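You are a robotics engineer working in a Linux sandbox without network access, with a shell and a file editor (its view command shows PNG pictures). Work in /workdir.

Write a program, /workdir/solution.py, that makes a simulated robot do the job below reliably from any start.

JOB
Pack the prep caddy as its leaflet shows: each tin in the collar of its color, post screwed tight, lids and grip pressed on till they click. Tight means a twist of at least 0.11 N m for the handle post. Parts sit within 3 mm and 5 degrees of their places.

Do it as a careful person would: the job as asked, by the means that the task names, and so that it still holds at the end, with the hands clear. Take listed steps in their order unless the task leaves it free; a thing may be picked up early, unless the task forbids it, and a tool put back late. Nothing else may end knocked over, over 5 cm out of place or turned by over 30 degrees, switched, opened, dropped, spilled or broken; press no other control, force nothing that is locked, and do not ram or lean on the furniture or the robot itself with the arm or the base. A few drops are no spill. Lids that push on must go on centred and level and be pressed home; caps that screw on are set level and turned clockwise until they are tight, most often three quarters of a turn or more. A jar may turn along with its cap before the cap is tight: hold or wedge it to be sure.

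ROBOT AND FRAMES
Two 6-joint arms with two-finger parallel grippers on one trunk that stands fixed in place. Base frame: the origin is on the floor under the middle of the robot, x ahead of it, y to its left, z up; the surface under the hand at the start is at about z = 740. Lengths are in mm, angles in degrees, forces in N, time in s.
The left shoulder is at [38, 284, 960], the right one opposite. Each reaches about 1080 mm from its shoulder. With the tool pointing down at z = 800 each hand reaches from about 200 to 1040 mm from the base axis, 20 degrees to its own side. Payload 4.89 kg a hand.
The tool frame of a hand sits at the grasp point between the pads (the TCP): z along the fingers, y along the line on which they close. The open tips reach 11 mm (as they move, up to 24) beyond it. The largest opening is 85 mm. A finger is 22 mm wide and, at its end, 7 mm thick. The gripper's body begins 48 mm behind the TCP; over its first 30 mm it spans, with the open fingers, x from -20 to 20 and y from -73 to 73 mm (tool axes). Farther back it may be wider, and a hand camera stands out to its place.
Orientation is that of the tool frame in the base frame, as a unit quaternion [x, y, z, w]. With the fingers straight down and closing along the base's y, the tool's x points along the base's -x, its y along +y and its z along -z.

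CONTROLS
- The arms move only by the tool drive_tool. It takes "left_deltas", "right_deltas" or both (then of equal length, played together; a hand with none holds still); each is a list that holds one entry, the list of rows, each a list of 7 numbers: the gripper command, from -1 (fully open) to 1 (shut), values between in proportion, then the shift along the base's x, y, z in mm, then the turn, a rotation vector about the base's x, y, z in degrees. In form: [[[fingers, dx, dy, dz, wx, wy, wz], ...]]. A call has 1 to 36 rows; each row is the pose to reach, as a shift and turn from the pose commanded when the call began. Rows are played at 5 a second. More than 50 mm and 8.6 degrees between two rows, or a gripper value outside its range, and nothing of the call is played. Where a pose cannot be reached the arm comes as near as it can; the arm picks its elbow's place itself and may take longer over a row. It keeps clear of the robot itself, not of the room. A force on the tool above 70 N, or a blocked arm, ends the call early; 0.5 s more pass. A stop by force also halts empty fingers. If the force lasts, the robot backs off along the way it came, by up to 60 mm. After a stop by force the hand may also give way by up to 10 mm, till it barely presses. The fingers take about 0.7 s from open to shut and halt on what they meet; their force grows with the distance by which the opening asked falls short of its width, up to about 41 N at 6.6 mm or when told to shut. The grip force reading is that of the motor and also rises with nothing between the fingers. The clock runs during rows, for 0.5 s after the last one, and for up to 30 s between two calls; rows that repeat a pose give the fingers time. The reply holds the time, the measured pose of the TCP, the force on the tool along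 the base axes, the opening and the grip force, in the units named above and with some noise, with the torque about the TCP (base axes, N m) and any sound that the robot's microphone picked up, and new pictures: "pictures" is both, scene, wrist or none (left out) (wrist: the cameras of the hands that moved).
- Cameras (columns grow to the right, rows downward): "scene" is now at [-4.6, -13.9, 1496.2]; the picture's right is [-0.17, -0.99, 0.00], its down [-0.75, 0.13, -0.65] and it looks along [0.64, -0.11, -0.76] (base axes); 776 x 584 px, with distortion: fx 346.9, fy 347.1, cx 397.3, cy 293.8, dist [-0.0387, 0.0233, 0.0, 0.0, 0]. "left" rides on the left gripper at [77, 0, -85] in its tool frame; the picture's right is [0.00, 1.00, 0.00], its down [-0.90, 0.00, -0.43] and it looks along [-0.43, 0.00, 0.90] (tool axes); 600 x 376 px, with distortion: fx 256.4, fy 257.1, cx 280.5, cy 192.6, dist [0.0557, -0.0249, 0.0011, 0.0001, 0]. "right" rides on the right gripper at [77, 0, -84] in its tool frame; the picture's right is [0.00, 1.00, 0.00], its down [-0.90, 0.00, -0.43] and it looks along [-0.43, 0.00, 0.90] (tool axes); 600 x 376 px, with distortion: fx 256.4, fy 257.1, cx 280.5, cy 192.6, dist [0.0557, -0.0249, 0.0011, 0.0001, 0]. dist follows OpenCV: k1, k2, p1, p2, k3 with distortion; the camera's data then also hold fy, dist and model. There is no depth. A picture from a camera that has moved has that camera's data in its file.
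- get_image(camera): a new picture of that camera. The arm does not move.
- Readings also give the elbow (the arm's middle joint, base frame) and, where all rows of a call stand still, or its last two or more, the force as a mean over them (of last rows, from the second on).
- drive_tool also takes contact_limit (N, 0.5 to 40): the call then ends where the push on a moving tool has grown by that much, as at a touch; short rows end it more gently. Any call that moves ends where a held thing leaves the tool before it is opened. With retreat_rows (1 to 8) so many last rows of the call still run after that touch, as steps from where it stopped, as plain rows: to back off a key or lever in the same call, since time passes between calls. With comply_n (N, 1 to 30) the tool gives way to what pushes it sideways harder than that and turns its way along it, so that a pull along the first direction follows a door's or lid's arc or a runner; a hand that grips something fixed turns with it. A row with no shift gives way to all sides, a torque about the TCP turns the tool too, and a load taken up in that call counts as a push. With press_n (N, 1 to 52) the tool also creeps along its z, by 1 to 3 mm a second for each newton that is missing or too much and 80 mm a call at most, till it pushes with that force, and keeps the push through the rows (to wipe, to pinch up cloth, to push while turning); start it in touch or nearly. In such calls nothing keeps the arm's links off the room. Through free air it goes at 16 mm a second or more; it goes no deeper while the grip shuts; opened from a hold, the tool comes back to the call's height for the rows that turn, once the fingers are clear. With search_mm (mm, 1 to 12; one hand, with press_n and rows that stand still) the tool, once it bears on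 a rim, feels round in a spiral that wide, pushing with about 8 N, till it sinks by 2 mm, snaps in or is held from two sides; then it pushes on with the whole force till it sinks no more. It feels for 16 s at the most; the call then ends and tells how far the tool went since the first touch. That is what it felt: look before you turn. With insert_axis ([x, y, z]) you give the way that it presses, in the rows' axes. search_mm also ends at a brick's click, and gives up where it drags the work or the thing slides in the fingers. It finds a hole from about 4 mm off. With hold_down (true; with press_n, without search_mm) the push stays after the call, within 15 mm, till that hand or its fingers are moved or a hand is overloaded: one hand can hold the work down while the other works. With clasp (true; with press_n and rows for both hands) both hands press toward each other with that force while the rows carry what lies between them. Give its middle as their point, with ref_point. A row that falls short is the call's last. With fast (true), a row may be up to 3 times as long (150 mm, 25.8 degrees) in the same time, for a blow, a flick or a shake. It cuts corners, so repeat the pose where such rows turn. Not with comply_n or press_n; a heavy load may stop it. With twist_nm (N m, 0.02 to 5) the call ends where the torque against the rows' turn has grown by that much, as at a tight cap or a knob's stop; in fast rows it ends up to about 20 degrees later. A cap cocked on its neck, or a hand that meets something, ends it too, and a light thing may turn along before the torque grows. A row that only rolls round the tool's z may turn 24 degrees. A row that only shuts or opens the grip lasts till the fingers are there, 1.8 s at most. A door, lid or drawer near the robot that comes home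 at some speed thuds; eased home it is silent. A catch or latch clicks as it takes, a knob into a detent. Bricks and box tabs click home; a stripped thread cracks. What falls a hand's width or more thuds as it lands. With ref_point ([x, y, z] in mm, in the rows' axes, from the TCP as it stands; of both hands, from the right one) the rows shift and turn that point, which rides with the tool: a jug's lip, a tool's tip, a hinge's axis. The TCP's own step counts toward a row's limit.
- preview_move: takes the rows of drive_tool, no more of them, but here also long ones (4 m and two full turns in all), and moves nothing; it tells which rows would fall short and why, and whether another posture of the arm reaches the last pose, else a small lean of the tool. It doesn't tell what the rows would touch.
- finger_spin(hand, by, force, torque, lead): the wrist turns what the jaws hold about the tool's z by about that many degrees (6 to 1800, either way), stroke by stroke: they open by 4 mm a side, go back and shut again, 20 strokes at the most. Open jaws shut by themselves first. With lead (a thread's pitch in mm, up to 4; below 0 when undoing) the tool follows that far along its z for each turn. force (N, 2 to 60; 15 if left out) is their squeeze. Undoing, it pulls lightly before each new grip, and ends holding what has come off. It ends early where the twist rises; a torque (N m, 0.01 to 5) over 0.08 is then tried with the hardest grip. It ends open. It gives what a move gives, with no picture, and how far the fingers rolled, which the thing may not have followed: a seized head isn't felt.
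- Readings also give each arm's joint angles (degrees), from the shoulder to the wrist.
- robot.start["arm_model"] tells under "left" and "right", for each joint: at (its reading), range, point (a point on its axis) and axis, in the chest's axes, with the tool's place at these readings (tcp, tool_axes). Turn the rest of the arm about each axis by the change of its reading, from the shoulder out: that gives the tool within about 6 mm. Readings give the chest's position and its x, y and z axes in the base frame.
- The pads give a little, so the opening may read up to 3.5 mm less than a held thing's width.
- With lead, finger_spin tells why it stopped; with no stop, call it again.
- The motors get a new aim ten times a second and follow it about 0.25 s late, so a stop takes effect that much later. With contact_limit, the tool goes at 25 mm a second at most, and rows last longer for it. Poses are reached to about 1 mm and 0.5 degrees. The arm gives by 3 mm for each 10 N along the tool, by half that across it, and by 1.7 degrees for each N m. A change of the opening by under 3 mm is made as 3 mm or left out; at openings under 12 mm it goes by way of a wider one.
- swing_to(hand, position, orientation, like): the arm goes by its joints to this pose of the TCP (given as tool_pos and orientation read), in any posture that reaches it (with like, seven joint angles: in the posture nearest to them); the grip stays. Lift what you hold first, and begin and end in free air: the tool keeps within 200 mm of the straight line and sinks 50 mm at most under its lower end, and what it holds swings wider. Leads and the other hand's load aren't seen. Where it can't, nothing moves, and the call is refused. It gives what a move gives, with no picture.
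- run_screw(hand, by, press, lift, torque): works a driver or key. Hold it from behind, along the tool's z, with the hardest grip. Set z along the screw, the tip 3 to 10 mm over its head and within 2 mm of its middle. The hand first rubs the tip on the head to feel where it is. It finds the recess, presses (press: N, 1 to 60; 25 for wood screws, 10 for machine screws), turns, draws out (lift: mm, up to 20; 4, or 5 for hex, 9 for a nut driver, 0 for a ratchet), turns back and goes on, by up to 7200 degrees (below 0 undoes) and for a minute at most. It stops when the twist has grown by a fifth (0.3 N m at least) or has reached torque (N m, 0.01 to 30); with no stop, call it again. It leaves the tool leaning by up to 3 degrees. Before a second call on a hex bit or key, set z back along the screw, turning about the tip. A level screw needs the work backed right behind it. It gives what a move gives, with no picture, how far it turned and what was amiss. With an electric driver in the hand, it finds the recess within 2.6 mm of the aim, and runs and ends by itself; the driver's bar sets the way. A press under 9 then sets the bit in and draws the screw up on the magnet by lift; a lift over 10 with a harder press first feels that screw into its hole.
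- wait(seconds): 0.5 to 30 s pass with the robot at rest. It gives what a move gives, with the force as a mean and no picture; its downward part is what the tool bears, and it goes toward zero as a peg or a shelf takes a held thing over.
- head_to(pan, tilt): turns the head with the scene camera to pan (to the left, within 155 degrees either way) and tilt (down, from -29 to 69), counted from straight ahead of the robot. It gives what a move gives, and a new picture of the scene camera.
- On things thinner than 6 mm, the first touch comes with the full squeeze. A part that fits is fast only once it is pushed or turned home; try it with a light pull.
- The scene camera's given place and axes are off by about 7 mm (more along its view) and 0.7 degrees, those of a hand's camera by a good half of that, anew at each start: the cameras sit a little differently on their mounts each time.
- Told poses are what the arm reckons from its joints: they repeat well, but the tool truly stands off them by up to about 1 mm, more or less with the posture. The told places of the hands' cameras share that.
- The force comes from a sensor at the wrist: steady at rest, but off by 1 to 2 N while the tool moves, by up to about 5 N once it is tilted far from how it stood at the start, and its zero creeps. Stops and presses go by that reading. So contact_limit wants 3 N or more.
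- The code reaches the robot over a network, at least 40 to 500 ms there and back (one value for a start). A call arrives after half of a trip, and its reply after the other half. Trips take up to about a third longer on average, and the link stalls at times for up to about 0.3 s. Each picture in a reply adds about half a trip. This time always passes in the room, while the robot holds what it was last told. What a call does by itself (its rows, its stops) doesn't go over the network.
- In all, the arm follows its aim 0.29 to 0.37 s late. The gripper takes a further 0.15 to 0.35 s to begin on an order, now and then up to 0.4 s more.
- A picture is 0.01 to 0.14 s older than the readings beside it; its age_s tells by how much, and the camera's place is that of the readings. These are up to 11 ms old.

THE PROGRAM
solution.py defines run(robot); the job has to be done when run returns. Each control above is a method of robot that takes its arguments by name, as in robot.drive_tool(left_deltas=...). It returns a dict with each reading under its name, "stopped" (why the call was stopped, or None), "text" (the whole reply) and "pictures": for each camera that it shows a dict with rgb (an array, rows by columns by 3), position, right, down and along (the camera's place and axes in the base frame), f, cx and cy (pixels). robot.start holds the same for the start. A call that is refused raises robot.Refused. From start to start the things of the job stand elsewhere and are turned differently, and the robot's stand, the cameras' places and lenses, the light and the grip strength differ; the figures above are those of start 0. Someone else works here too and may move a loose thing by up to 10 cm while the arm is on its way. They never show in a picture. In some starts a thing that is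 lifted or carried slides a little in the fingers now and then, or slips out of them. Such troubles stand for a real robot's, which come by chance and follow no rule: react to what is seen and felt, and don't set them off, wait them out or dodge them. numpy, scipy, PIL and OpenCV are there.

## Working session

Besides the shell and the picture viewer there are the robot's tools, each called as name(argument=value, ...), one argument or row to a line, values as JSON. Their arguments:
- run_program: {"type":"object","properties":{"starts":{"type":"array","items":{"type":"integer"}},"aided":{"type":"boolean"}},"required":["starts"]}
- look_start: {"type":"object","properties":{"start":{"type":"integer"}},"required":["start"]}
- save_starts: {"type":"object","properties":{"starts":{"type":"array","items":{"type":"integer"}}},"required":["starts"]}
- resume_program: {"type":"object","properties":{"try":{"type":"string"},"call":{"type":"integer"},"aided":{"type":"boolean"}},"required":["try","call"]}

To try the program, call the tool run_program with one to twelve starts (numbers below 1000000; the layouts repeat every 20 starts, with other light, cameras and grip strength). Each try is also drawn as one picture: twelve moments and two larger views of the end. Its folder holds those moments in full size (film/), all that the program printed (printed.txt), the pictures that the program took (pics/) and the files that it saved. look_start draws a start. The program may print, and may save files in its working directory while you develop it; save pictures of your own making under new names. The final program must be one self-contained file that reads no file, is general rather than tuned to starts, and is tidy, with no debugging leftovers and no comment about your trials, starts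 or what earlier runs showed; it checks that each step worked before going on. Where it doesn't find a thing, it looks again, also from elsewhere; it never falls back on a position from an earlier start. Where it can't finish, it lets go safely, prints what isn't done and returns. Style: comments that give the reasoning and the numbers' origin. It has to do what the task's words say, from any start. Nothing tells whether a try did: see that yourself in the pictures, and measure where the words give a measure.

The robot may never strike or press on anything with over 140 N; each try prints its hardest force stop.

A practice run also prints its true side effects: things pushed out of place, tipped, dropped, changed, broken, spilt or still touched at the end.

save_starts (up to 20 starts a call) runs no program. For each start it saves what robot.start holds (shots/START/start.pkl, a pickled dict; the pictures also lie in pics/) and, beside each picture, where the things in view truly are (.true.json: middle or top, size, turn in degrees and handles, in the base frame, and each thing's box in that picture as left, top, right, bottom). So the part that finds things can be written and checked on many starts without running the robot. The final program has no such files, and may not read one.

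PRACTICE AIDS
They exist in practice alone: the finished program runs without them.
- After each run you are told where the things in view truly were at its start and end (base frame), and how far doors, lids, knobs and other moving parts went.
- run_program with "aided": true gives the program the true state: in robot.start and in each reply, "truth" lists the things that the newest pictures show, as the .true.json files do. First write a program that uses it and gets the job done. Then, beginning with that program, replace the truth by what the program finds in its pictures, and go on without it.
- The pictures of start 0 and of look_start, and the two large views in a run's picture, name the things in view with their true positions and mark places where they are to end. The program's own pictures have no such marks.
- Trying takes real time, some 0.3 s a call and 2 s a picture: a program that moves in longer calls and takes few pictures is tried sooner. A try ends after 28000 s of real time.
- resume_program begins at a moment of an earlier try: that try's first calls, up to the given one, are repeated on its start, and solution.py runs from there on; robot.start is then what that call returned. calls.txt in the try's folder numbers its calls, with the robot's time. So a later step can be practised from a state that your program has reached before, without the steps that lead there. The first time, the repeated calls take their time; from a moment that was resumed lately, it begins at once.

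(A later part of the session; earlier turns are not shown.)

```bash
cd /workdir && ls && wc -l dev/*.py && cat dev/p1_base.py dev/p2_view.py
```

```text
dev
pics
runs
shots
solution.py
start0
t1.py
  1134 dev/core.py
    26 dev/data.py
    34 dev/e1.py
    61 dev/e2.py
    14 dev/e3.py
     6 dev/ed.py
    33 dev/lib0.py
    37 dev/m2.py
    44 dev/meas.py
     8 dev/mont.py
    88 dev/p1_base.py
   126 dev/p2_view.py
   323 dev/p3_fit.py
   214 dev/p4_find.py
   172 dev/p5_arm.py
   211 dev/p6_plan.py
    15 dev/tcal.py
    21 dev/tcol.py
    25 dev/tdim.py
    14 dev/tfind.py
    30 dev/tplan.py
  2636 total
"""Pack the prep caddy in the order of its leaflet: tins, lids, post, grip.

Every part is round, so a pose is a middle point and an axis. Poses come from
fitting the parts' outlines to the edges in the hand cameras' pictures, once
these cameras have been calibrated on the caddy's collars. A part is looked at
again just before it is gripped, measured in the fingers just before it is
fitted, and checked where it sits. Units: mm, degrees, N.
"""
from copy import copy
from dataclasses import dataclass
from functools import cached_property

import cv2
import numpy as np
from scipy.ndimage import gaussian_filter1d, maximum_filter
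from scipy.spatial.transform import Rotation

# ---------------------------------------------------------------- geometry

UP = np.array([0.0, 0.0, 1.0])
FINGERS_DOWN = np.diag([-1.0, 1.0, -1.0])
FULL_GAP = 85.0

# The table's height is given with the job. All other sizes are those of the
# kit, as measured in calibrated close-ups.
TABLE_Z = 740.0
BOARD_Z = TABLE_Z + 12.0
BOARD_HALF = np.array([140.0, 370.0])
PLATE_Z = BOARD_Z + 16.0
PLATE_RADIUS = 114.0
COLLAR_HEIGHT = 12.0
COLLAR_INNER, COLLAR_OUTER = 24.9, 28.4
COLLAR_CIRCLE = 66.0
STUD_HEIGHT = 14.0
# The collars, counter-clockwise from above, as the leaflet draws them.
COLOURS = ("purple", "green", "red", "white", "yellow")


def unit(v):
    v = np.asarray(v, float)
    return v / np.maximum(np.linalg.norm(v, axis=-1, keepdims=True), 1e-9)


def turn(vector):
    return Rotation.from_rotvec(np.asarray(vector, float), degrees=True).as_matrix()


def turn_vector(matrix):
    return Rotation.from_matrix(matrix).as_rotvec(degrees=True)


def angle_between(a, b):
    return float(np.degrees(np.arccos(np.clip(unit(a) @ unit(b), -1.0, 1.0))))


def heading(degrees):
    """Level unit vector(s) at these angles from the base's x."""
    a = np.radians(degrees)
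    return np.stack([np.cos(a), np.sin(a), np.zeros_like(a)], -1)


def across(axis):
    """Two unit vectors that make a right-handed frame with the axis."""
    first = unit(np.cross([0.0, 1.0, 0.0] if abs(axis[1]) < 0.9 else UP, axis))
    return first, np.cross(axis, first)


def swing(a, b):
    """The shortest rotation that takes direction a to direction b."""
    pivot = np.cross(a, b)
    if np.linalg.norm(pivot) < 1e-6:
        pivot = across(a)[0]
    return turn(unit(pivot) * angle_between(a, b))


def downward(yaw=0.0, pitch=0.0):
    """Tool axes with the fingers down, tipped ahead by pitch, turned by yaw."""
    return turn([0, 0, yaw]) @ turn([0, -pitch, 0]) @ FINGERS_DOWN


def at_height(point, z):
    return np.array([point[0], point[1], z], float)


def level_distance(a, b):
    return float(np.hypot(a[0] - b[0], a[1] - b[1]))


# ---------------------------------------------------------------- pictures

# Tones are log brightness (halved, as shading changes it too), log red/green and
# log blue/green. Exposure and colour cast only add constants to these.
TONE_MIX = np.array([[1 / 6, 1, 0], [1 / 6, -1, -1], [1 / 6, 0, 1]], np.float32)
# Change of tone per pixel. Wood grain and sensor noise stay well below this.
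WEAK_EDGE = 0.035


def doubled(normals):
    """Directions at twice their angle, so that opposite ones become the same."""
    x, y = normals[..., 0], normals[..., 1]
    return np.stack([x * x - y * y, 2 * x * y], -1)


def edge_grain(tones):
    """The doubled direction of each pixel's edge; its length nears 1 on a clear one."""
    slope = np.stack([cv2.Scharr(tones, -1, *way, scale=1 / 32) for way in ((1, 0), (0, 1))], -1)
    return doubled(slope).sum(2) / ((slope ** 2).sum((2, 3)) + WEAK_EDGE ** 2)[..., None]


def tip_reach(gap):
    """How far the tips reach beyond the TCP: they swing on 57 mm links, from 11 mm open."""
    return min(float(np.sqrt(57.15 ** 2 - (gap / 2 - 4.9) ** 2)) - 31.8, 24.5)


def hand_blocks(gap):
    """Corners, in tool axes, of blocks that stand for pads, knuckles and palm."""
    half, tip = gap / 2, tip_reach(gap)
    pad = [(11, half, tip), (11, half + 7, tip), (11, half, tip - 38), (11, half + 11, tip - 38)]
    knuckle = [(14, half + 4, tip - 38), (14, half + 30, tip - 40), (20, half + 2, tip - 52),
               (20, 15, -70), (20, 73, -70)]
    palm = [(20, y, z) for y in (-40, 40) for z in (-48, -70)]
    return [np.array([(sx * x, sy * y, z) for x, y, z in block for sx in (-1, 1)], float)
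            for block in (pad, knuckle, palm) for sy in (-1, 1)]


class Camera:
    """What is learnt about a camera: its true seat and its colour cast."""

    def __init__(self):
        self.seat = np.zeros(6)   # shift and turn from the told pose, own axes
        self.cast = np.zeros(2)


class View:
    """One picture with its geometry and the maps that the searches use."""

    def __init__(self, picture, camera, tool=None):
        self.camera = camera
        self.tool = tool          # (TCP, axes, finger gap) for a hand camera
        self.rgb = np.asarray(picture["rgb"])
        self.told_position = np.asarray(picture["position"], float)
        self.told_axes = np.column_stack([picture[k] for k in ("right", "down", "along")])
        self.focal = np.array([picture["f"], picture.get("fy", picture["f"])])
        self.centre = np.array([picture["cx"], picture["cy"]])
        self.dist = np.asarray(picture.get("dist", np.zeros(5)), float)
        # The offset keeps the noise of near-black pixels out of the ratios.
        self.smooth = cv2.GaussianBlur(self.rgb.astype(np.float32), (0, 0), 0.7) + 12
        self.tones = np.log(self.smooth) @ TONE_MIX
        self.grain = edge_grain(self.tones)
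        self.clear = np.pad(np.ones(np.subtract(self.rgb.shape[:2], 8), np.uint8), 4)
        if tool:
            position, axes, gap = tool
            for corners in hand_blocks(gap):
                self.blank(position + corners @ axes.T)

    def blank(self, corners):
        """Leave out the part of the picture that a convex body covers."""
        outline = cv2.convexHull(np.clip(self.project(corners), -3000, 3000).astype(np.int32))
        cv2.fillConvexPoly(self.clear, outline, 0)
        cv2.polylines(self.clear, [outline], True, 0, 5)

    @cached_property
    def coarse_grain(self):
        """Blurred edges and the clear area, for poses that are only roughly right."""
        clear = self.clear.astype(np.float32)[..., None]
        return cv2.GaussianBlur(np.dstack([self.grain * clear, clear]), (0, 0), 1.5)

    @cached_property
    def speckle(self):
        """Edges of mixed directions: near 0 on all but the diced food."""
        edges = cv2.GaussianBlur(np.linalg.norm(self.grain, axis=2), (0, 0), 3)
        return edges - np.linalg.norm(cv2.GaussianBlur(self.grain, (0, 0), 3), axis=2)

    @cached_property
    def neutral(self):
        return np.r_[np.median(self.tones[..., 0][self.clear > 0]), self.camera.cast]

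    @property
    def position(self):
        return self.told_position + self.told_axes @ self.camera.seat[:3]

    def project(self, points):
        q = (points - self.position) @ (self.told_axes @ turn(self.camera.seat[3:]))
        depth = np.maximum(q[..., 2], 1.0)
        x, y = q[..., 0] / depth, q[..., 1] / depth
        k1, k2, p1, p2, k3 = self.dist
        # Beyond the picture's corners the lens polynomial would fold back.
        r2 = np.minimum(x * x + y * y, 2.5)
        gain = 1 + r2 * (k1 + r2 * (k2 + r2 * k3))
        xc, yc = np.clip(x, -2, 2), np.clip(y, -2, 2)
        bent = np.stack([x * gain + 2 * p1 * xc * yc + p2 * (r2 + 2 * xc * xc),
                         y * gain + 2 * p2 * xc * yc + p1 * (r2 + 2 * yc * yc)], -1)
        return bent * self.focal + self.centre

    def shows(self, pixels):
        return sample(self.clear, pixels, cv2.INTER_NEAREST) > 0


def sample(image, pixels, method=cv2.INTER_LINEAR):
    """The image's values at a list or a grid of pixel places."""
    grid = np.clip(pixels, -9999, 9999).astype(np.float32)
    if grid.size == 0:
        return np.zeros(grid.shape[:-1] + image.shape[2:], image.dtype)
    values = cv2.remap(image, grid.reshape(len(grid), -1, 2), None, method,
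                       borderMode=cv2.BORDER_REPLICATE)
    return values.reshape(grid.shape[:-1] + image.shape[2:])


def level_grid(middle, half_x, half_y, step):
    x, y = np.meshgrid(np.arange(-half_x, half_x + 1, step),
                       np.arange(-half_y, half_y + 1, step), indexing="ij")
    return np.stack([x, y, np.zeros_like(x)], -1) + np.asarray(middle, float)
```

```bash
cd /workdir && cat dev/p3_fit.py
```

```text
# ---------------------------------------------------------------- the parts

@dataclass(frozen=True)
class Kind:
    """The shape of a round part. Heights count from its foot."""
    name: str
    radius: float
    height: float
    hull: tuple          # cylinders (radius, from, to) that fill it
    rings: tuple         # circles (radius, height) that show as edges
    walls: tuple         # cylinders whose two sides show as edges
    coat: tuple          # circles on which the part has its colour
    dome: tuple = ()     # profile (radius, height) of a rounded head


TIN = Kind("tin", 24.0, 46.0, hull=((23.9, 0, 46),),
           rings=((23.2, 46), (24.05, 33.8), (24.1, 16.1), (23.8, 0.7)),
           walls=((23.9, 0, 46),), coat=((8, 46), (16, 46), (24, 21), (24, 29)))
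LID = Kind("lid", 27.0, 12.0, hull=((26.7, 0, 12),),
           rings=((20.3, 12), (26.8, 11.8), (26.7, 0)), walls=((26.7, 0, 12),),
           coat=((7, 12), (14, 12), (7, 0)))
POST = Kind("post", 11.3, 109.0, hull=((11.2, 0, 97.6), (4.4, 97.6, 109)),
            rings=((4.2, 108.9), (11.2, 97.6), (11.35, 16.1), (11.2, 0.1)),
            walls=((11.2, 0, 49), (11.2, 49, 97), (4.7, 98, 109)),
            coat=((11.2, 30), (11.2, 55), (11.2, 80)))
GRIP = Kind("grip", 19.0, 35.0, hull=((12.2, 0, 17), (18.5, 17, 32)),
            rings=((12.2, 0.1),), walls=((12.2, 0, 12),), coat=((9, 34), (19, 24), (12.2, 6)),
            dome=((12.5, 11.5), (16, 15), (18.5, 19), (19, 22), (19, 26), (18.2, 29.3),
                  (15.5, 32), (10, 34), (0, 35)))

SAMPLES = 48             # points on each curve of an outline
AROUND = np.linspace(0, 2 * np.pi, SAMPLES, endpoint=False)[:, None]


def spokes(axis):
    first, second = across(axis)
    return np.cos(AROUND) * first + np.sin(AROUND) * second


def hidden(points, eye, cylinders):
    """Which points have one of the cylinders between them and the eye."""
    covered = np.zeros(points.shape[:-1], bool)
    ray = eye - points
    # Shrunk a little, so that a surface doesn't hide the points that lie on it.
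    skin = 0.3
    for foot, axis, radius, length in cylinders:
        height, rise = (points - foot) @ axis, ray @ axis + 1e-9
        out = points - foot - height[..., None] * axis
        run = ray - rise[..., None] * axis
        a, b = (run * run).sum(-1) + 1e-9, (out * run).sum(-1)
        square = b * b - a * ((out * out).sum(-1) - (radius - skin) ** 2)
        root = np.sqrt(np.maximum(square, 0))
        ends = np.stack([skin - height, length - skin - height]) / rise
        enter = np.maximum(np.maximum((-b - root) / a, ends.min(0)), 0)
        leave = np.minimum(np.minimum((-b + root) / a, ends.max(0)), 1)
        covered |= (square > 0) & (enter < leave)
    return covered


@dataclass(eq=False)
class Part:
    kind: Kind
    colour: str
    centre: np.ndarray
    axis: np.ndarray
    quality: float = 0.0

    def __str__(self):
        return f"{self.colour} tin" if self.kind is TIN else self.kind.name

    @property
    def foot(self):
        return self.centre - self.axis * self.kind.height / 2

    @property
    def tilt(self):
        return angle_between(self.axis, UP)

    def posed(self, centre, axis):
        return Part(self.kind, self.colour, np.array(centre, float), unit(axis), self.quality)

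    def nudged(self, step):
        return self.posed(self.centre + step[:3], turn(step[3:]) @ self.axis)

    def cylinders(self):
        return [(self.foot + low * self.axis, self.axis, radius, high - low)
                for radius, low, high in self.kind.hull]

    def outline(self, eye):
        """Points and tangents of the edges, curve by curve, and which face the eye."""
        foot, axis, out = self.foot, self.axis, spokes(self.axis)
        points = [foot + height * axis + radius * out for radius, height in self.kind.rings]
        tangents = [np.cross(axis, out)] * len(points)
        to_eye = eye - foot - ((eye - foot) @ axis) * axis
        for radius, low, high in self.kind.walls:
            near = min(radius / np.linalg.norm(to_eye), 1.0)
            for side in (-1, 1):
                edge = near * unit(to_eye) + side * np.sqrt(1 - near ** 2) * np.cross(
                    axis, unit(to_eye))
                points.append(foot + radius * edge + np.linspace(low, high, SAMPLES)[:, None] * axis)
                tangents.append(np.tile(axis, (SAMPLES, 1)))
        facing = list(~hidden(np.array(points), eye, self.cylinders()))
        if self.kind.dome:
            # A convex head's outline: its farthest point in each direction that
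            # is square to the line of sight.
            profile = np.array(self.kind.dome)
            sight = eye - (foot + profile[:, 1].mean() * axis)
            normal = spokes(unit(sight)) + sight * self.kind.radius / (sight @ sight)
            radial = normal - (normal @ axis)[:, None] * axis
            reach = np.c_[np.linalg.norm(radial, axis=1), normal @ axis] @ profile.T
            blend = np.exp(5 * (reach - reach.max(1, keepdims=True)))
            radius, height = (blend @ profile / blend.sum(1, keepdims=True)).T
            points.append(foot + radius[:, None] * unit(radial) + height[:, None] * axis)
            tangents.append(unit(np.cross(sight, normal)))
            facing.append(np.ones(SAMPLES, bool))
        return np.array(points), np.array(tangents), np.array(facing)


@dataclass(eq=False)
class Caddy:
    centre: np.ndarray       # middle of the plate's top
    yaw: float               # direction of the purple collar
    quality: float = 0.0

    def collar(self, colour):
        return self.centre + COLLAR_CIRCLE * heading(self.yaw + 72.0 * COLOURS.index(colour))

    def nudged(self, step):
        return Caddy(self.centre + step[:3], self.yaw + step[5])

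    def cylinders(self):
        return [(at_height(self.centre, BOARD_Z), UP, PLATE_RADIUS, PLATE_Z - BOARD_Z),
                (self.centre, UP, 4.0, STUD_HEIGHT),
                *((self.collar(c), UP, COLLAR_OUTER, COLLAR_HEIGHT) for c in COLOURS)]

    def outline(self, eye):
        """Where collars meet wood in the picture, and the plate's far rim."""
        top = COLLAR_HEIGHT * UP
        rings = [(self.centre - UP, PLATE_RADIUS - 0.3, -1)]
        for colour in COLOURS:
            foot = self.collar(colour)
            rings += [(foot + top, COLLAR_OUTER, -1), (foot, COLLAR_OUTER, 1),
                      (foot + top, COLLAR_INNER, 1), (foot, COLLAR_INNER, -1)]
        out = spokes(UP)
        points = np.array([middle + radius * out for middle, radius, _ in rings])
        sides = np.array([side for _, _, side in rings])[:, None]
        facing = sides * (unit(eye - points) * out).sum(-1) > 0.05
        return points, np.broadcast_to(np.cross(UP, out), points.shape), facing


def cylinders_of(things):
    return [cylinder for thing in things for cylinder in thing.cylinders()]


# ---------------------------------------------------------------- fitting outlines

def trace(view, thing, others):
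    """An outline in a picture: points, pixels, normals and the length each stands for."""
    points, tangents, facing = thing.outline(view.position)
    pixels = view.project(points)
    normals = unit(view.project(points + 0.1 * tangents) - pixels)[..., ::-1] * [1, -1]
    seen = facing & view.shows(pixels) & ~hidden(points, view.position, cylinders_of(others))
    length = np.minimum(np.linalg.norm(np.gradient(pixels, axis=1), axis=-1), 6.0)
    return points, pixels, normals, length * seen


def match_edges(view, thing, others, reach):
    """The picture's edge beside each outline point, within reach pixels.

    Returns the points, how far each one's pixel crosses its edge per mm that
    it moves, the distance to the edge and a weight.
    """
    points, pixels, normals, length = trace(view, thing, others)
    offsets = np.arange(-reach - 1, reach + 1.01, 0.5)
    profile = sample(view.smooth, pixels[:, :, None] + offsets[:, None] * normals[:, :, None])
    # Tones without the logarithm, which would draw each edge toward its dark side.
    profile = profile / profile.mean(2, keepdims=True) @ TONE_MIX
    # Averaging along the curve keeps long edges and wipes out the diced food's.
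    profile = gaussian_filter1d(profile, 1.0, axis=1, mode="nearest")
    slope = np.linalg.norm(profile[:, :, 2:] - profile[:, :, :-2], axis=-1)
    before, peak, after = slope[..., :-2], slope[..., 1:-1], slope[..., 2:]
    offsets = offsets[2:-2]
    strength = peak ** 2 / (peak ** 2 + WEAK_EDGE ** 2) * ((peak >= before) & (peak > after))
    best = (strength * peak ** 0.3 * np.exp(-0.7 * (offsets / reach) ** 2)).argmax(-1)[..., None]
    before, peak, after, strength = (np.take_along_axis(a, best, -1)[..., 0]
                                     for a in (before, peak, after, strength))
    distance = offsets[best[..., 0]] + 0.25 * (before - after) / np.minimum(
        before - 2 * peak + after, -1e-6)
    weight = length * strength
    used = (weight > 0) & (strength > 0.15)
    points, pixels, normals = points[used], pixels[used], normals[used]
    rate = np.stack([((view.project(points + e) - pixels) * normals).sum(-1)
                     for e in np.eye(3)], -1)
    return points, rate, distance[used], weight[used]


def rigid_rows(points, rate, pivot):
    """Pixels per mm of shift and per degree of turn about the pivot."""
    return np.hstack([rate, np.radians(np.cross(points - pivot, rate))])


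def solve_step(rows, distance, weight, reach, stiffness, so_far):
    """Least squares that lets stray edges go and is tied to the expected pose."""
    step = np.zeros(rows.shape[1])
    for scale in (reach, reach / 2, reach / 3, reach / 4):
        # Errors go together along an edge: 10 pixels count as one measurement.
        w = weight / 10 / (1 + ((distance - rows @ step) / scale) ** 2) ** 2
        step = np.linalg.solve(rows.T @ (rows * w[:, None]) + stiffness,
                               rows.T @ (w * distance) - stiffness @ so_far)
    return step


def leeway(shift, tilt, axes=np.eye(3)):
    """The tie to the expected pose, from how far it may be off along some axes."""
    frame = np.kron(np.eye(2), axes)
    spread = np.r_[np.broadcast_to(shift, 3), np.broadcast_to(tilt, 3)].astype(float)
    return frame @ np.diag(spread ** -2) @ frame.T


def agreement(views, thing, others=()):
    """How well edges run along the outline: near 0 by chance, 1 at best."""
    total = seen = 0.0
    for view in views:
        _, pixels, normals, length = trace(view, thing, others)
        total += (length * (sample(view.grain, pixels) * doubled(normals)).sum(-1)).sum()
        seen += length.sum()
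    # The constant keeps a scrap of outline from passing for a whole one.
    return float(total / (seen + 30))


def fit(views, thing, stiffness, others=(), reaches=(5, 4, 3, 2, 2)):
    """The thing moved so that its outline lies on the edges in all the views."""
    so_far = np.zeros(6)
    for reach in reaches:
        matches = [match_edges(view, thing, others, reach) for view in views]
        points, rate, distance, weight = map(np.concatenate, zip(*matches))
        step = solve_step(rigid_rows(points, rate, thing.centre), distance, weight, reach,
                          stiffness, so_far)
        thing, so_far = thing.nudged(step), so_far + step
    thing.quality = agreement(views, thing, others)
    return thing


def best_of(things):
    return max(things, key=lambda thing: thing.quality, default=None)


# ---------------------------------------------------------------- finding the caddy

# Which way each collar's colour lies from the plate's wood, in the two ratios.
COLLAR_HUES = unit([(0.15, 1.0), (-1.0, 0.0), (1.0, 0.1), (-0.7, 0.7), (0.0, -1.0)])


def collar_maps(view, grid, step):
    """For each colour, how much each grid point looks like its collar's middle."""
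    span = np.arange(-40, 41, step)
    radius = np.hypot(*np.meshgrid(span, span))
    ring = (abs(radius - 26.5) < 3.5).astype(np.float32)
    beside = ((abs(radius - 26.5) > 7) & (abs(radius - 26.5) < 13)).astype(np.float32)
    pixels = view.project(grid)
    contrast = cv2.filter2D(sample(view.tones[..., 1:], pixels), -1,
                            ring / ring.sum() - beside / beside.sum())
    contrast *= view.shows(pixels)[..., None]
    off_hue = abs(contrast @ (COLLAR_HUES[:, ::-1] * [1, -1]).T)
    return np.moveaxis(np.maximum(contrast @ COLLAR_HUES.T - 0.5 * off_hue, 0), -1, 0)


def spot_caddy(view, near=None):
    """The best ring of five collars in a picture, on the table or near a guess."""
    step = 2.5
    middle, half = (near.centre, (140, 140)) if near else ((700, 0), (400, 500))
    grid = level_grid(at_height(middle, PLATE_Z + COLLAR_HEIGHT / 2), *half, step)
    # Roots, so that five fair matches outweigh one strong one.
    maps = [np.sqrt(maximum_filter(m, 3)) for m in collar_maps(view, grid, step)]
    found = []
    for yaw in np.arange(0.0, 360.0, 4.0):
        shifts = np.round(heading(yaw + 72.0 * np.arange(5)) * COLLAR_CIRCLE / step)
        total = sum(np.roll(m, -s[:2].astype(int), (0, 1)) for m, s in zip(maps, shifts)) / 5
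        peak = np.unravel_index(total.argmax(), total.shape)
        found.append(Caddy(at_height(grid[peak], PLATE_Z), yaw, float(total[peak])))
    return best_of(found)


PLATE_TONES = (0.13, -0.09)     # the plate's wood, as a camera without a cast sees it
CADDY_LEEWAY = leeway((20, 20, 0.01), (0.001, 0.001, 10))


def calibrate(views, caddy):
    """Find a hand camera's seat together with the caddy's place.

    Views with the hand turned and tipped tell the two apart: the seat's error
    turns with the hand, the caddy's doesn't.
    """
    camera = views[0].camera
    stiffness = np.zeros((12, 12))
    stiffness[:6, :6] = CADDY_LEEWAY
    stiffness[6:, 6:] = leeway(5, 0.6)
    camera.seat = np.zeros(6)
    # The seat's error is worth many pixels close up. So each view first gets
    # its own rough caddy, and its edges are looked for around that.
    rough = [fit([view], spot_caddy(view, caddy), leeway(15, (0.001, 0.001, 3)),
                 reaches=(12, 9, 6, 4, 3)) for view in views]
    for reach in (30, 4, 3, 2, 2, 1.5):
        system = []
        for view, own in zip(views, rough):
            if reach > 4:
                points, rate, distance, weight = match_edges(view, own, (), 3)
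                common = caddy.centre + (points - own.centre) @ turn([0, 0, own.yaw - caddy.yaw])
                points, distance = common, distance + ((points - common) * rate).sum(-1)
            else:
                points, rate, distance, weight = match_edges(view, caddy, (), reach)
            seat_rows = -rigid_rows(points, rate, view.position) @ np.kron(np.eye(2), view.told_axes)
            system.append((np.hstack([rigid_rows(points, rate, caddy.centre), seat_rows]),
                           distance, weight))
        step = solve_step(*map(np.concatenate, zip(*system)), reach, stiffness,
                          np.r_[np.zeros(6), camera.seat])
        caddy, camera.seat = caddy.nudged(step[:6]), camera.seat + step[6:]
    plate = sample(views[0].tones, views[0].project(caddy.centre + 25 * spokes(UP)))
    camera.cast = np.median(plate[:, 1:], axis=0) - PLATE_TONES
    caddy.quality = min(agreement([view], caddy) for view in views)
    return caddy
```

```bash
cd /workdir && cat dev/p4_find.py
```

```text
# ---------------------------------------------------------------- finding parts

def ramp(value, none, full):
    return np.clip((value - none) / (full - none), 0, 1)


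def likeness(view, colour, pixels):
    """How much the pixels have a part's colour, 0 to 1.

    The limits lie between the part's tones and the wood's (red 0.05 to 0.25,
    blue -0.5 to -0.05).
    """
    light, red, blue = np.moveaxis(sample(view.tones, pixels) - view.neutral, -1, 0)
    if colour == "purple":
        return ramp(blue, 0.12, 0.22) * ramp(red, -0.03, 0.04)
    if colour == "green":
        return ramp(red, -0.1, -0.2) * ramp(blue, 0.06, -0.02)
    if colour == "red":
        return ramp(red, 0.28, 0.42) * ramp(blue, 0.2, 0.12) * ramp(blue, -0.8, -0.55)
    if colour == "yellow":
        band = ramp(blue, -0.55, -0.75) * ramp(red, -0.03, 0.05) * ramp(red, 0.5, 0.38)
        garlic = ramp(blue, -0.1, -0.18) * ramp(abs(red - 0.04), 0.13, 0.07)
        return np.maximum(band, garlic * ramp(sample(view.speckle, pixels), 0.1, 0.2))
    if colour == "brown":
        dark = ramp(light, -0.15, -0.3) * ramp(blue, -0.6, -0.4)
        sheen = ramp(light, 0.02, -0.08) * ramp(blue, -0.07, -0.01)
        return (np.maximum(dark, sheen) * ramp(abs(red - 0.17), 0.18, 0.13)
                * ramp(blue, 0.2, 0.12))
    grey = ramp(abs(blue - 0.04), 0.15, 0.1) * ramp(red, 0.07, 0.02)
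    if colour == "white":
        return grey * ramp(red, -0.1, -0.06) * ramp(light, -0.2, 0.0)
    if colour == "glass":
        return grey * ramp(red, -0.22, -0.16) * ramp(light, 0.0, 0.12)
    return grey


def resemblance(views, part, others=()):
    """The outline's agreement, marked down for a wrong colour or a wrong end."""
    out = spokes(part.axis)[::2]
    coat = np.vstack([part.foot + h * part.axis + r * out for r, h in part.kind.coat])
    ends = np.array([part.foot + h * part.axis + 11 * out for h in (0, part.kind.height)])
    blockers = cylinders_of([part, *others])
    colour, food = [], []
    for view in views:
        pixels = view.project(coat)
        seen = view.shows(pixels) & ~hidden(coat, view.position, blockers)
        colour += list(likeness(view, part.colour, pixels)[seen])
        facing = unit(view.position - part.centre) @ part.axis
        if part.kind is TIN and abs(facing) > 0.4:
            # A lying tin's outline is nearly the same both ways round; the food tells.
            end = ends[int(facing > 0)]
            pixels = view.project(end)
            seen = view.shows(pixels) & ~hidden(end, view.position, blockers)
            speckled = ramp(sample(view.speckle, pixels), 0.05, 0.13)[seen]
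            food += list(speckled if facing > 0 else 1 - speckled)
    colour_share = np.sum(colour) / (len(colour) + 1)
    food_share = (np.sum(food) + 5) / (len(food) + 7)
    return (agreement(views, part, others) * (0.3 + 0.7 * ramp(colour_share, 0.1, 0.5))
            * (0.7 + 0.3 * food_share))


def sweep(views, thing, shifts, others=()):
    """The thing at the one of these shifts where its outline agrees best."""
    total, seen = np.zeros(len(shifts)), 60.0
    for view in views:
        points, _, normals, length = (a[:, ::2] for a in trace(view, thing, others))
        used = length > 0.3
        grain = sample(view.coarse_grain, view.project(points[used][:, None] + shifts))
        total += np.einsum("psc,pc->s", grain[..., :2], doubled(normals[used]) * length[used, None])
        seen += length[used] @ grain[..., 2]
    score = total / seen
    thing = thing.nudged(np.r_[shifts[score.argmax()], 0, 0, 0])
    thing.quality = float(score.max())
    return thing


def resting_axes(kind):
    """The ways a part may rest: on an end, leaning on the board's edge, or lying."""
    axes = [UP, -UP]
    # The board is 12 mm thick, which leans a part by some 20 degrees.
    leans = {TIN: (21, 90), LID: (21, 159), POST: (90,), GRIP: (80,)}[kind]
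    for lean in np.radians(leans):
        count = 36 if kind is POST else int(8 + 16 * np.sin(lean) ** 4)
        axes += list(np.sin(lean) * heading(np.arange(count) * 360 / count) + np.cos(lean) * UP)
    return axes


def resting_height(kind, axis):
    """Height of a part's middle over what its lowest point rests on."""
    return kind.height / 2 * abs(axis[2]) + kind.radius * np.hypot(axis[0], axis[1])


def nearest_views(views, point, count):
    showing = [v for v in views if v.shows(v.project(point + 15 * spokes(UP)[::8])).mean() > 0.6]
    return sorted(showing, key=lambda v: np.linalg.norm(v.position - point))[:count]


def locate(views, kind, colour, spot, floors, others):
    """The best pose of a part within about 20 mm of the spot."""
    views = nearest_views(views, spot, 4)
    others = [o for o in others if level_distance(o.centre, spot) < 150]
    shifts = level_grid([0, 0, 0], 21, 21, 3).reshape(-1, 3)
    shifts = shifts[np.linalg.norm(shifts, axis=1) < 22]
    guesses = [sweep(views, Part(kind, colour, at_height(spot, floor + resting_height(kind, axis)),
                                 axis), shifts, others)
               for axis in resting_axes(kind) for floor in floors] if views else []
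    guesses = sorted(guesses, key=lambda part: -part.quality)[:5]
    guesses += [part.posed(part.centre, -part.axis) for part in guesses[:1]]
    fits = [fit(views, part, leeway((6, 6, 2), 10), others, (6, 5, 4, 3, 2, 2)) for part in guesses]
    for part in fits:
        part.quality = resemblance(views, part, others)
    return best_of(fits)


def colour_spots(views, colour, grid, count, blockers):
    """The places of a level grid that show the colour in most views."""
    total, seen = 0.0, 0.7
    for view, covered in zip(views, blockers):
        pixels = view.project(grid)
        shown = view.shows(pixels) & ~covered
        total, seen = total + likeness(view, colour, pixels) * shown, seen + shown
    share = cv2.GaussianBlur(total / seen, (0, 0), 2.5)
    peaks = (share == maximum_filter(share, 9)) & (share > 0.15)
    return grid[peaks][np.argsort(-share[peaks])[:count]]


# Outlines of real parts agree by 0.5 to 0.8, chance ones by 0.3 at most.
FOUND = 0.38


def find_parts(views, wanted, middle, half, caddy, leaflet, known):
    """The wanted parts, a list of (kind, colour), that show in an area of the table."""
    grid = level_grid(at_height(middle, BOARD_Z + 20), *half, 4.0)
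    # The collars, the leaflet's drawings and the known parts have the same colours.
    covered = [hidden(grid, v.position, cylinders_of(known) + caddy.cylinders()[1:])
               | leaflet.covers(v, grid) for v in views]
    candidates = []
    for kind, colour in dict.fromkeys(wanted):
        for spot in colour_spots(views, colour, grid, wanted.count((kind, colour)) + 2, covered):
            on_caddy = level_distance(spot, caddy.centre) < PLATE_RADIUS + 10
            floors = (BOARD_Z, PLATE_Z, PLATE_Z + COLLAR_HEIGHT) if on_caddy else (TABLE_Z, BOARD_Z)
            candidates.append(locate(views, kind, colour, spot, floors, known))
    found, wanted = [], list(wanted)
    for part in sorted(filter(None, candidates), key=lambda part: -part.quality):
        apart = all(np.linalg.norm(part.centre - other.centre) > 28 for other in found)
        if part.quality > FOUND and apart and (part.kind, part.colour) in wanted:
            wanted.remove((part.kind, part.colour))
            found.append(part)
    return found


@dataclass(eq=False)
class Panel:
    """A rectangle that shifts and turns on the table: the board's top or the leaflet."""
    shape: np.ndarray
    centre: np.ndarray
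    yaw: float = 0.0
    quality: float = 0.0

    @property
    def corners(self):
        return self.centre + self.shape @ turn([0, 0, self.yaw]).T

    def local(self, points):
        return (points - self.centre) @ turn([0, 0, self.yaw])

    def nudged(self, step):
        return Panel(self.shape, self.centre + step[:3], self.yaw + step[5])

    def outline(self, eye):
        first = self.corners[:, None]
        side = np.roll(first, -1, axis=0) - first
        points = first + np.linspace(0, 1, SAMPLES)[:, None] * side
        return points, np.broadcast_to(unit(side), points.shape), points[..., 2] < eye[2] - 50

    def covers(self, view, points):
        """Which points lie behind it, or close beside it, in a picture."""
        mask = np.zeros_like(view.clear)
        outline = np.clip(view.project(self.outline(view.position)[0]), -3000, 3000)
        outline = [outline.reshape(-1, 2).astype(np.int32)]
        cv2.polylines(cv2.fillPoly(mask, outline, 1), outline, True, 1, 9)
        return sample(mask, view.project(points), cv2.INTER_NEAREST) > 0


BOARD_SHAPE = np.array([(-1, -1, 0), (-1, 1, 0), (1, 1, 0), (1, -1, 0)]) * np.r_[BOARD_HALF, 0]
# An A3 sheet that leans back by 27 degrees, from the middle of its foot.
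LEAFLET_SHAPE = np.array([(0, -210, 0), (0, 210, 0), (135, 210, 265), (135, -210, 265)], float)


def find_board(views, caddy):
    shifts = level_grid([0, 0, 0], 105, 105, 3).reshape(-1, 3)
    guesses = [sweep(views, Panel(BOARD_SHAPE, at_height(caddy.centre, BOARD_Z), yaw), shifts)
               for yaw in (0.0, caddy.yaw)]
    return fit(views, best_of(guesses), CADDY_LEEWAY)


def find_leaflet(views, board):
    """The leaflet behind the board: grey paper inside its outline, wood outside."""
    inner = Panel(LEAFLET_SHAPE * [0.4, 0.975, 0.4] + [2.5, 0, 5], np.zeros(3))
    outer = Panel(LEAFLET_SHAPE * [0.4, 1.025, 0.4] - [5, 0, 0], np.zeros(3))
    rims = np.array([p.outline(UP)[0][[0, 1, 3], ::4].reshape(-1, 3) for p in (inner, outer)])
    places = level_grid(at_height(board.centre + [190, 0, 0], TABLE_Z), 70, 200, 5).reshape(-1, 3)
    guesses = []
    for yaw in (-6.0, -3.0, 0.0, 3.0, 6.0):
        score = 0.0
        for view in views:
            inside, outside = (view.project(places[:, None] + rim @ turn([0, 0, yaw]).T)
                               for rim in rims)
            step = likeness(view, "grey", inside) - likeness(view, "grey", outside)
            score = score + (step * view.shows(inside) * view.shows(outside)).sum(1)
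        guesses.append(Panel(LEAFLET_SHAPE, places[score.argmax()], yaw, score.max()))
    return fit(views, best_of(guesses), leeway((3, 3, 0.01), (0.001, 0.001, 2)))
```

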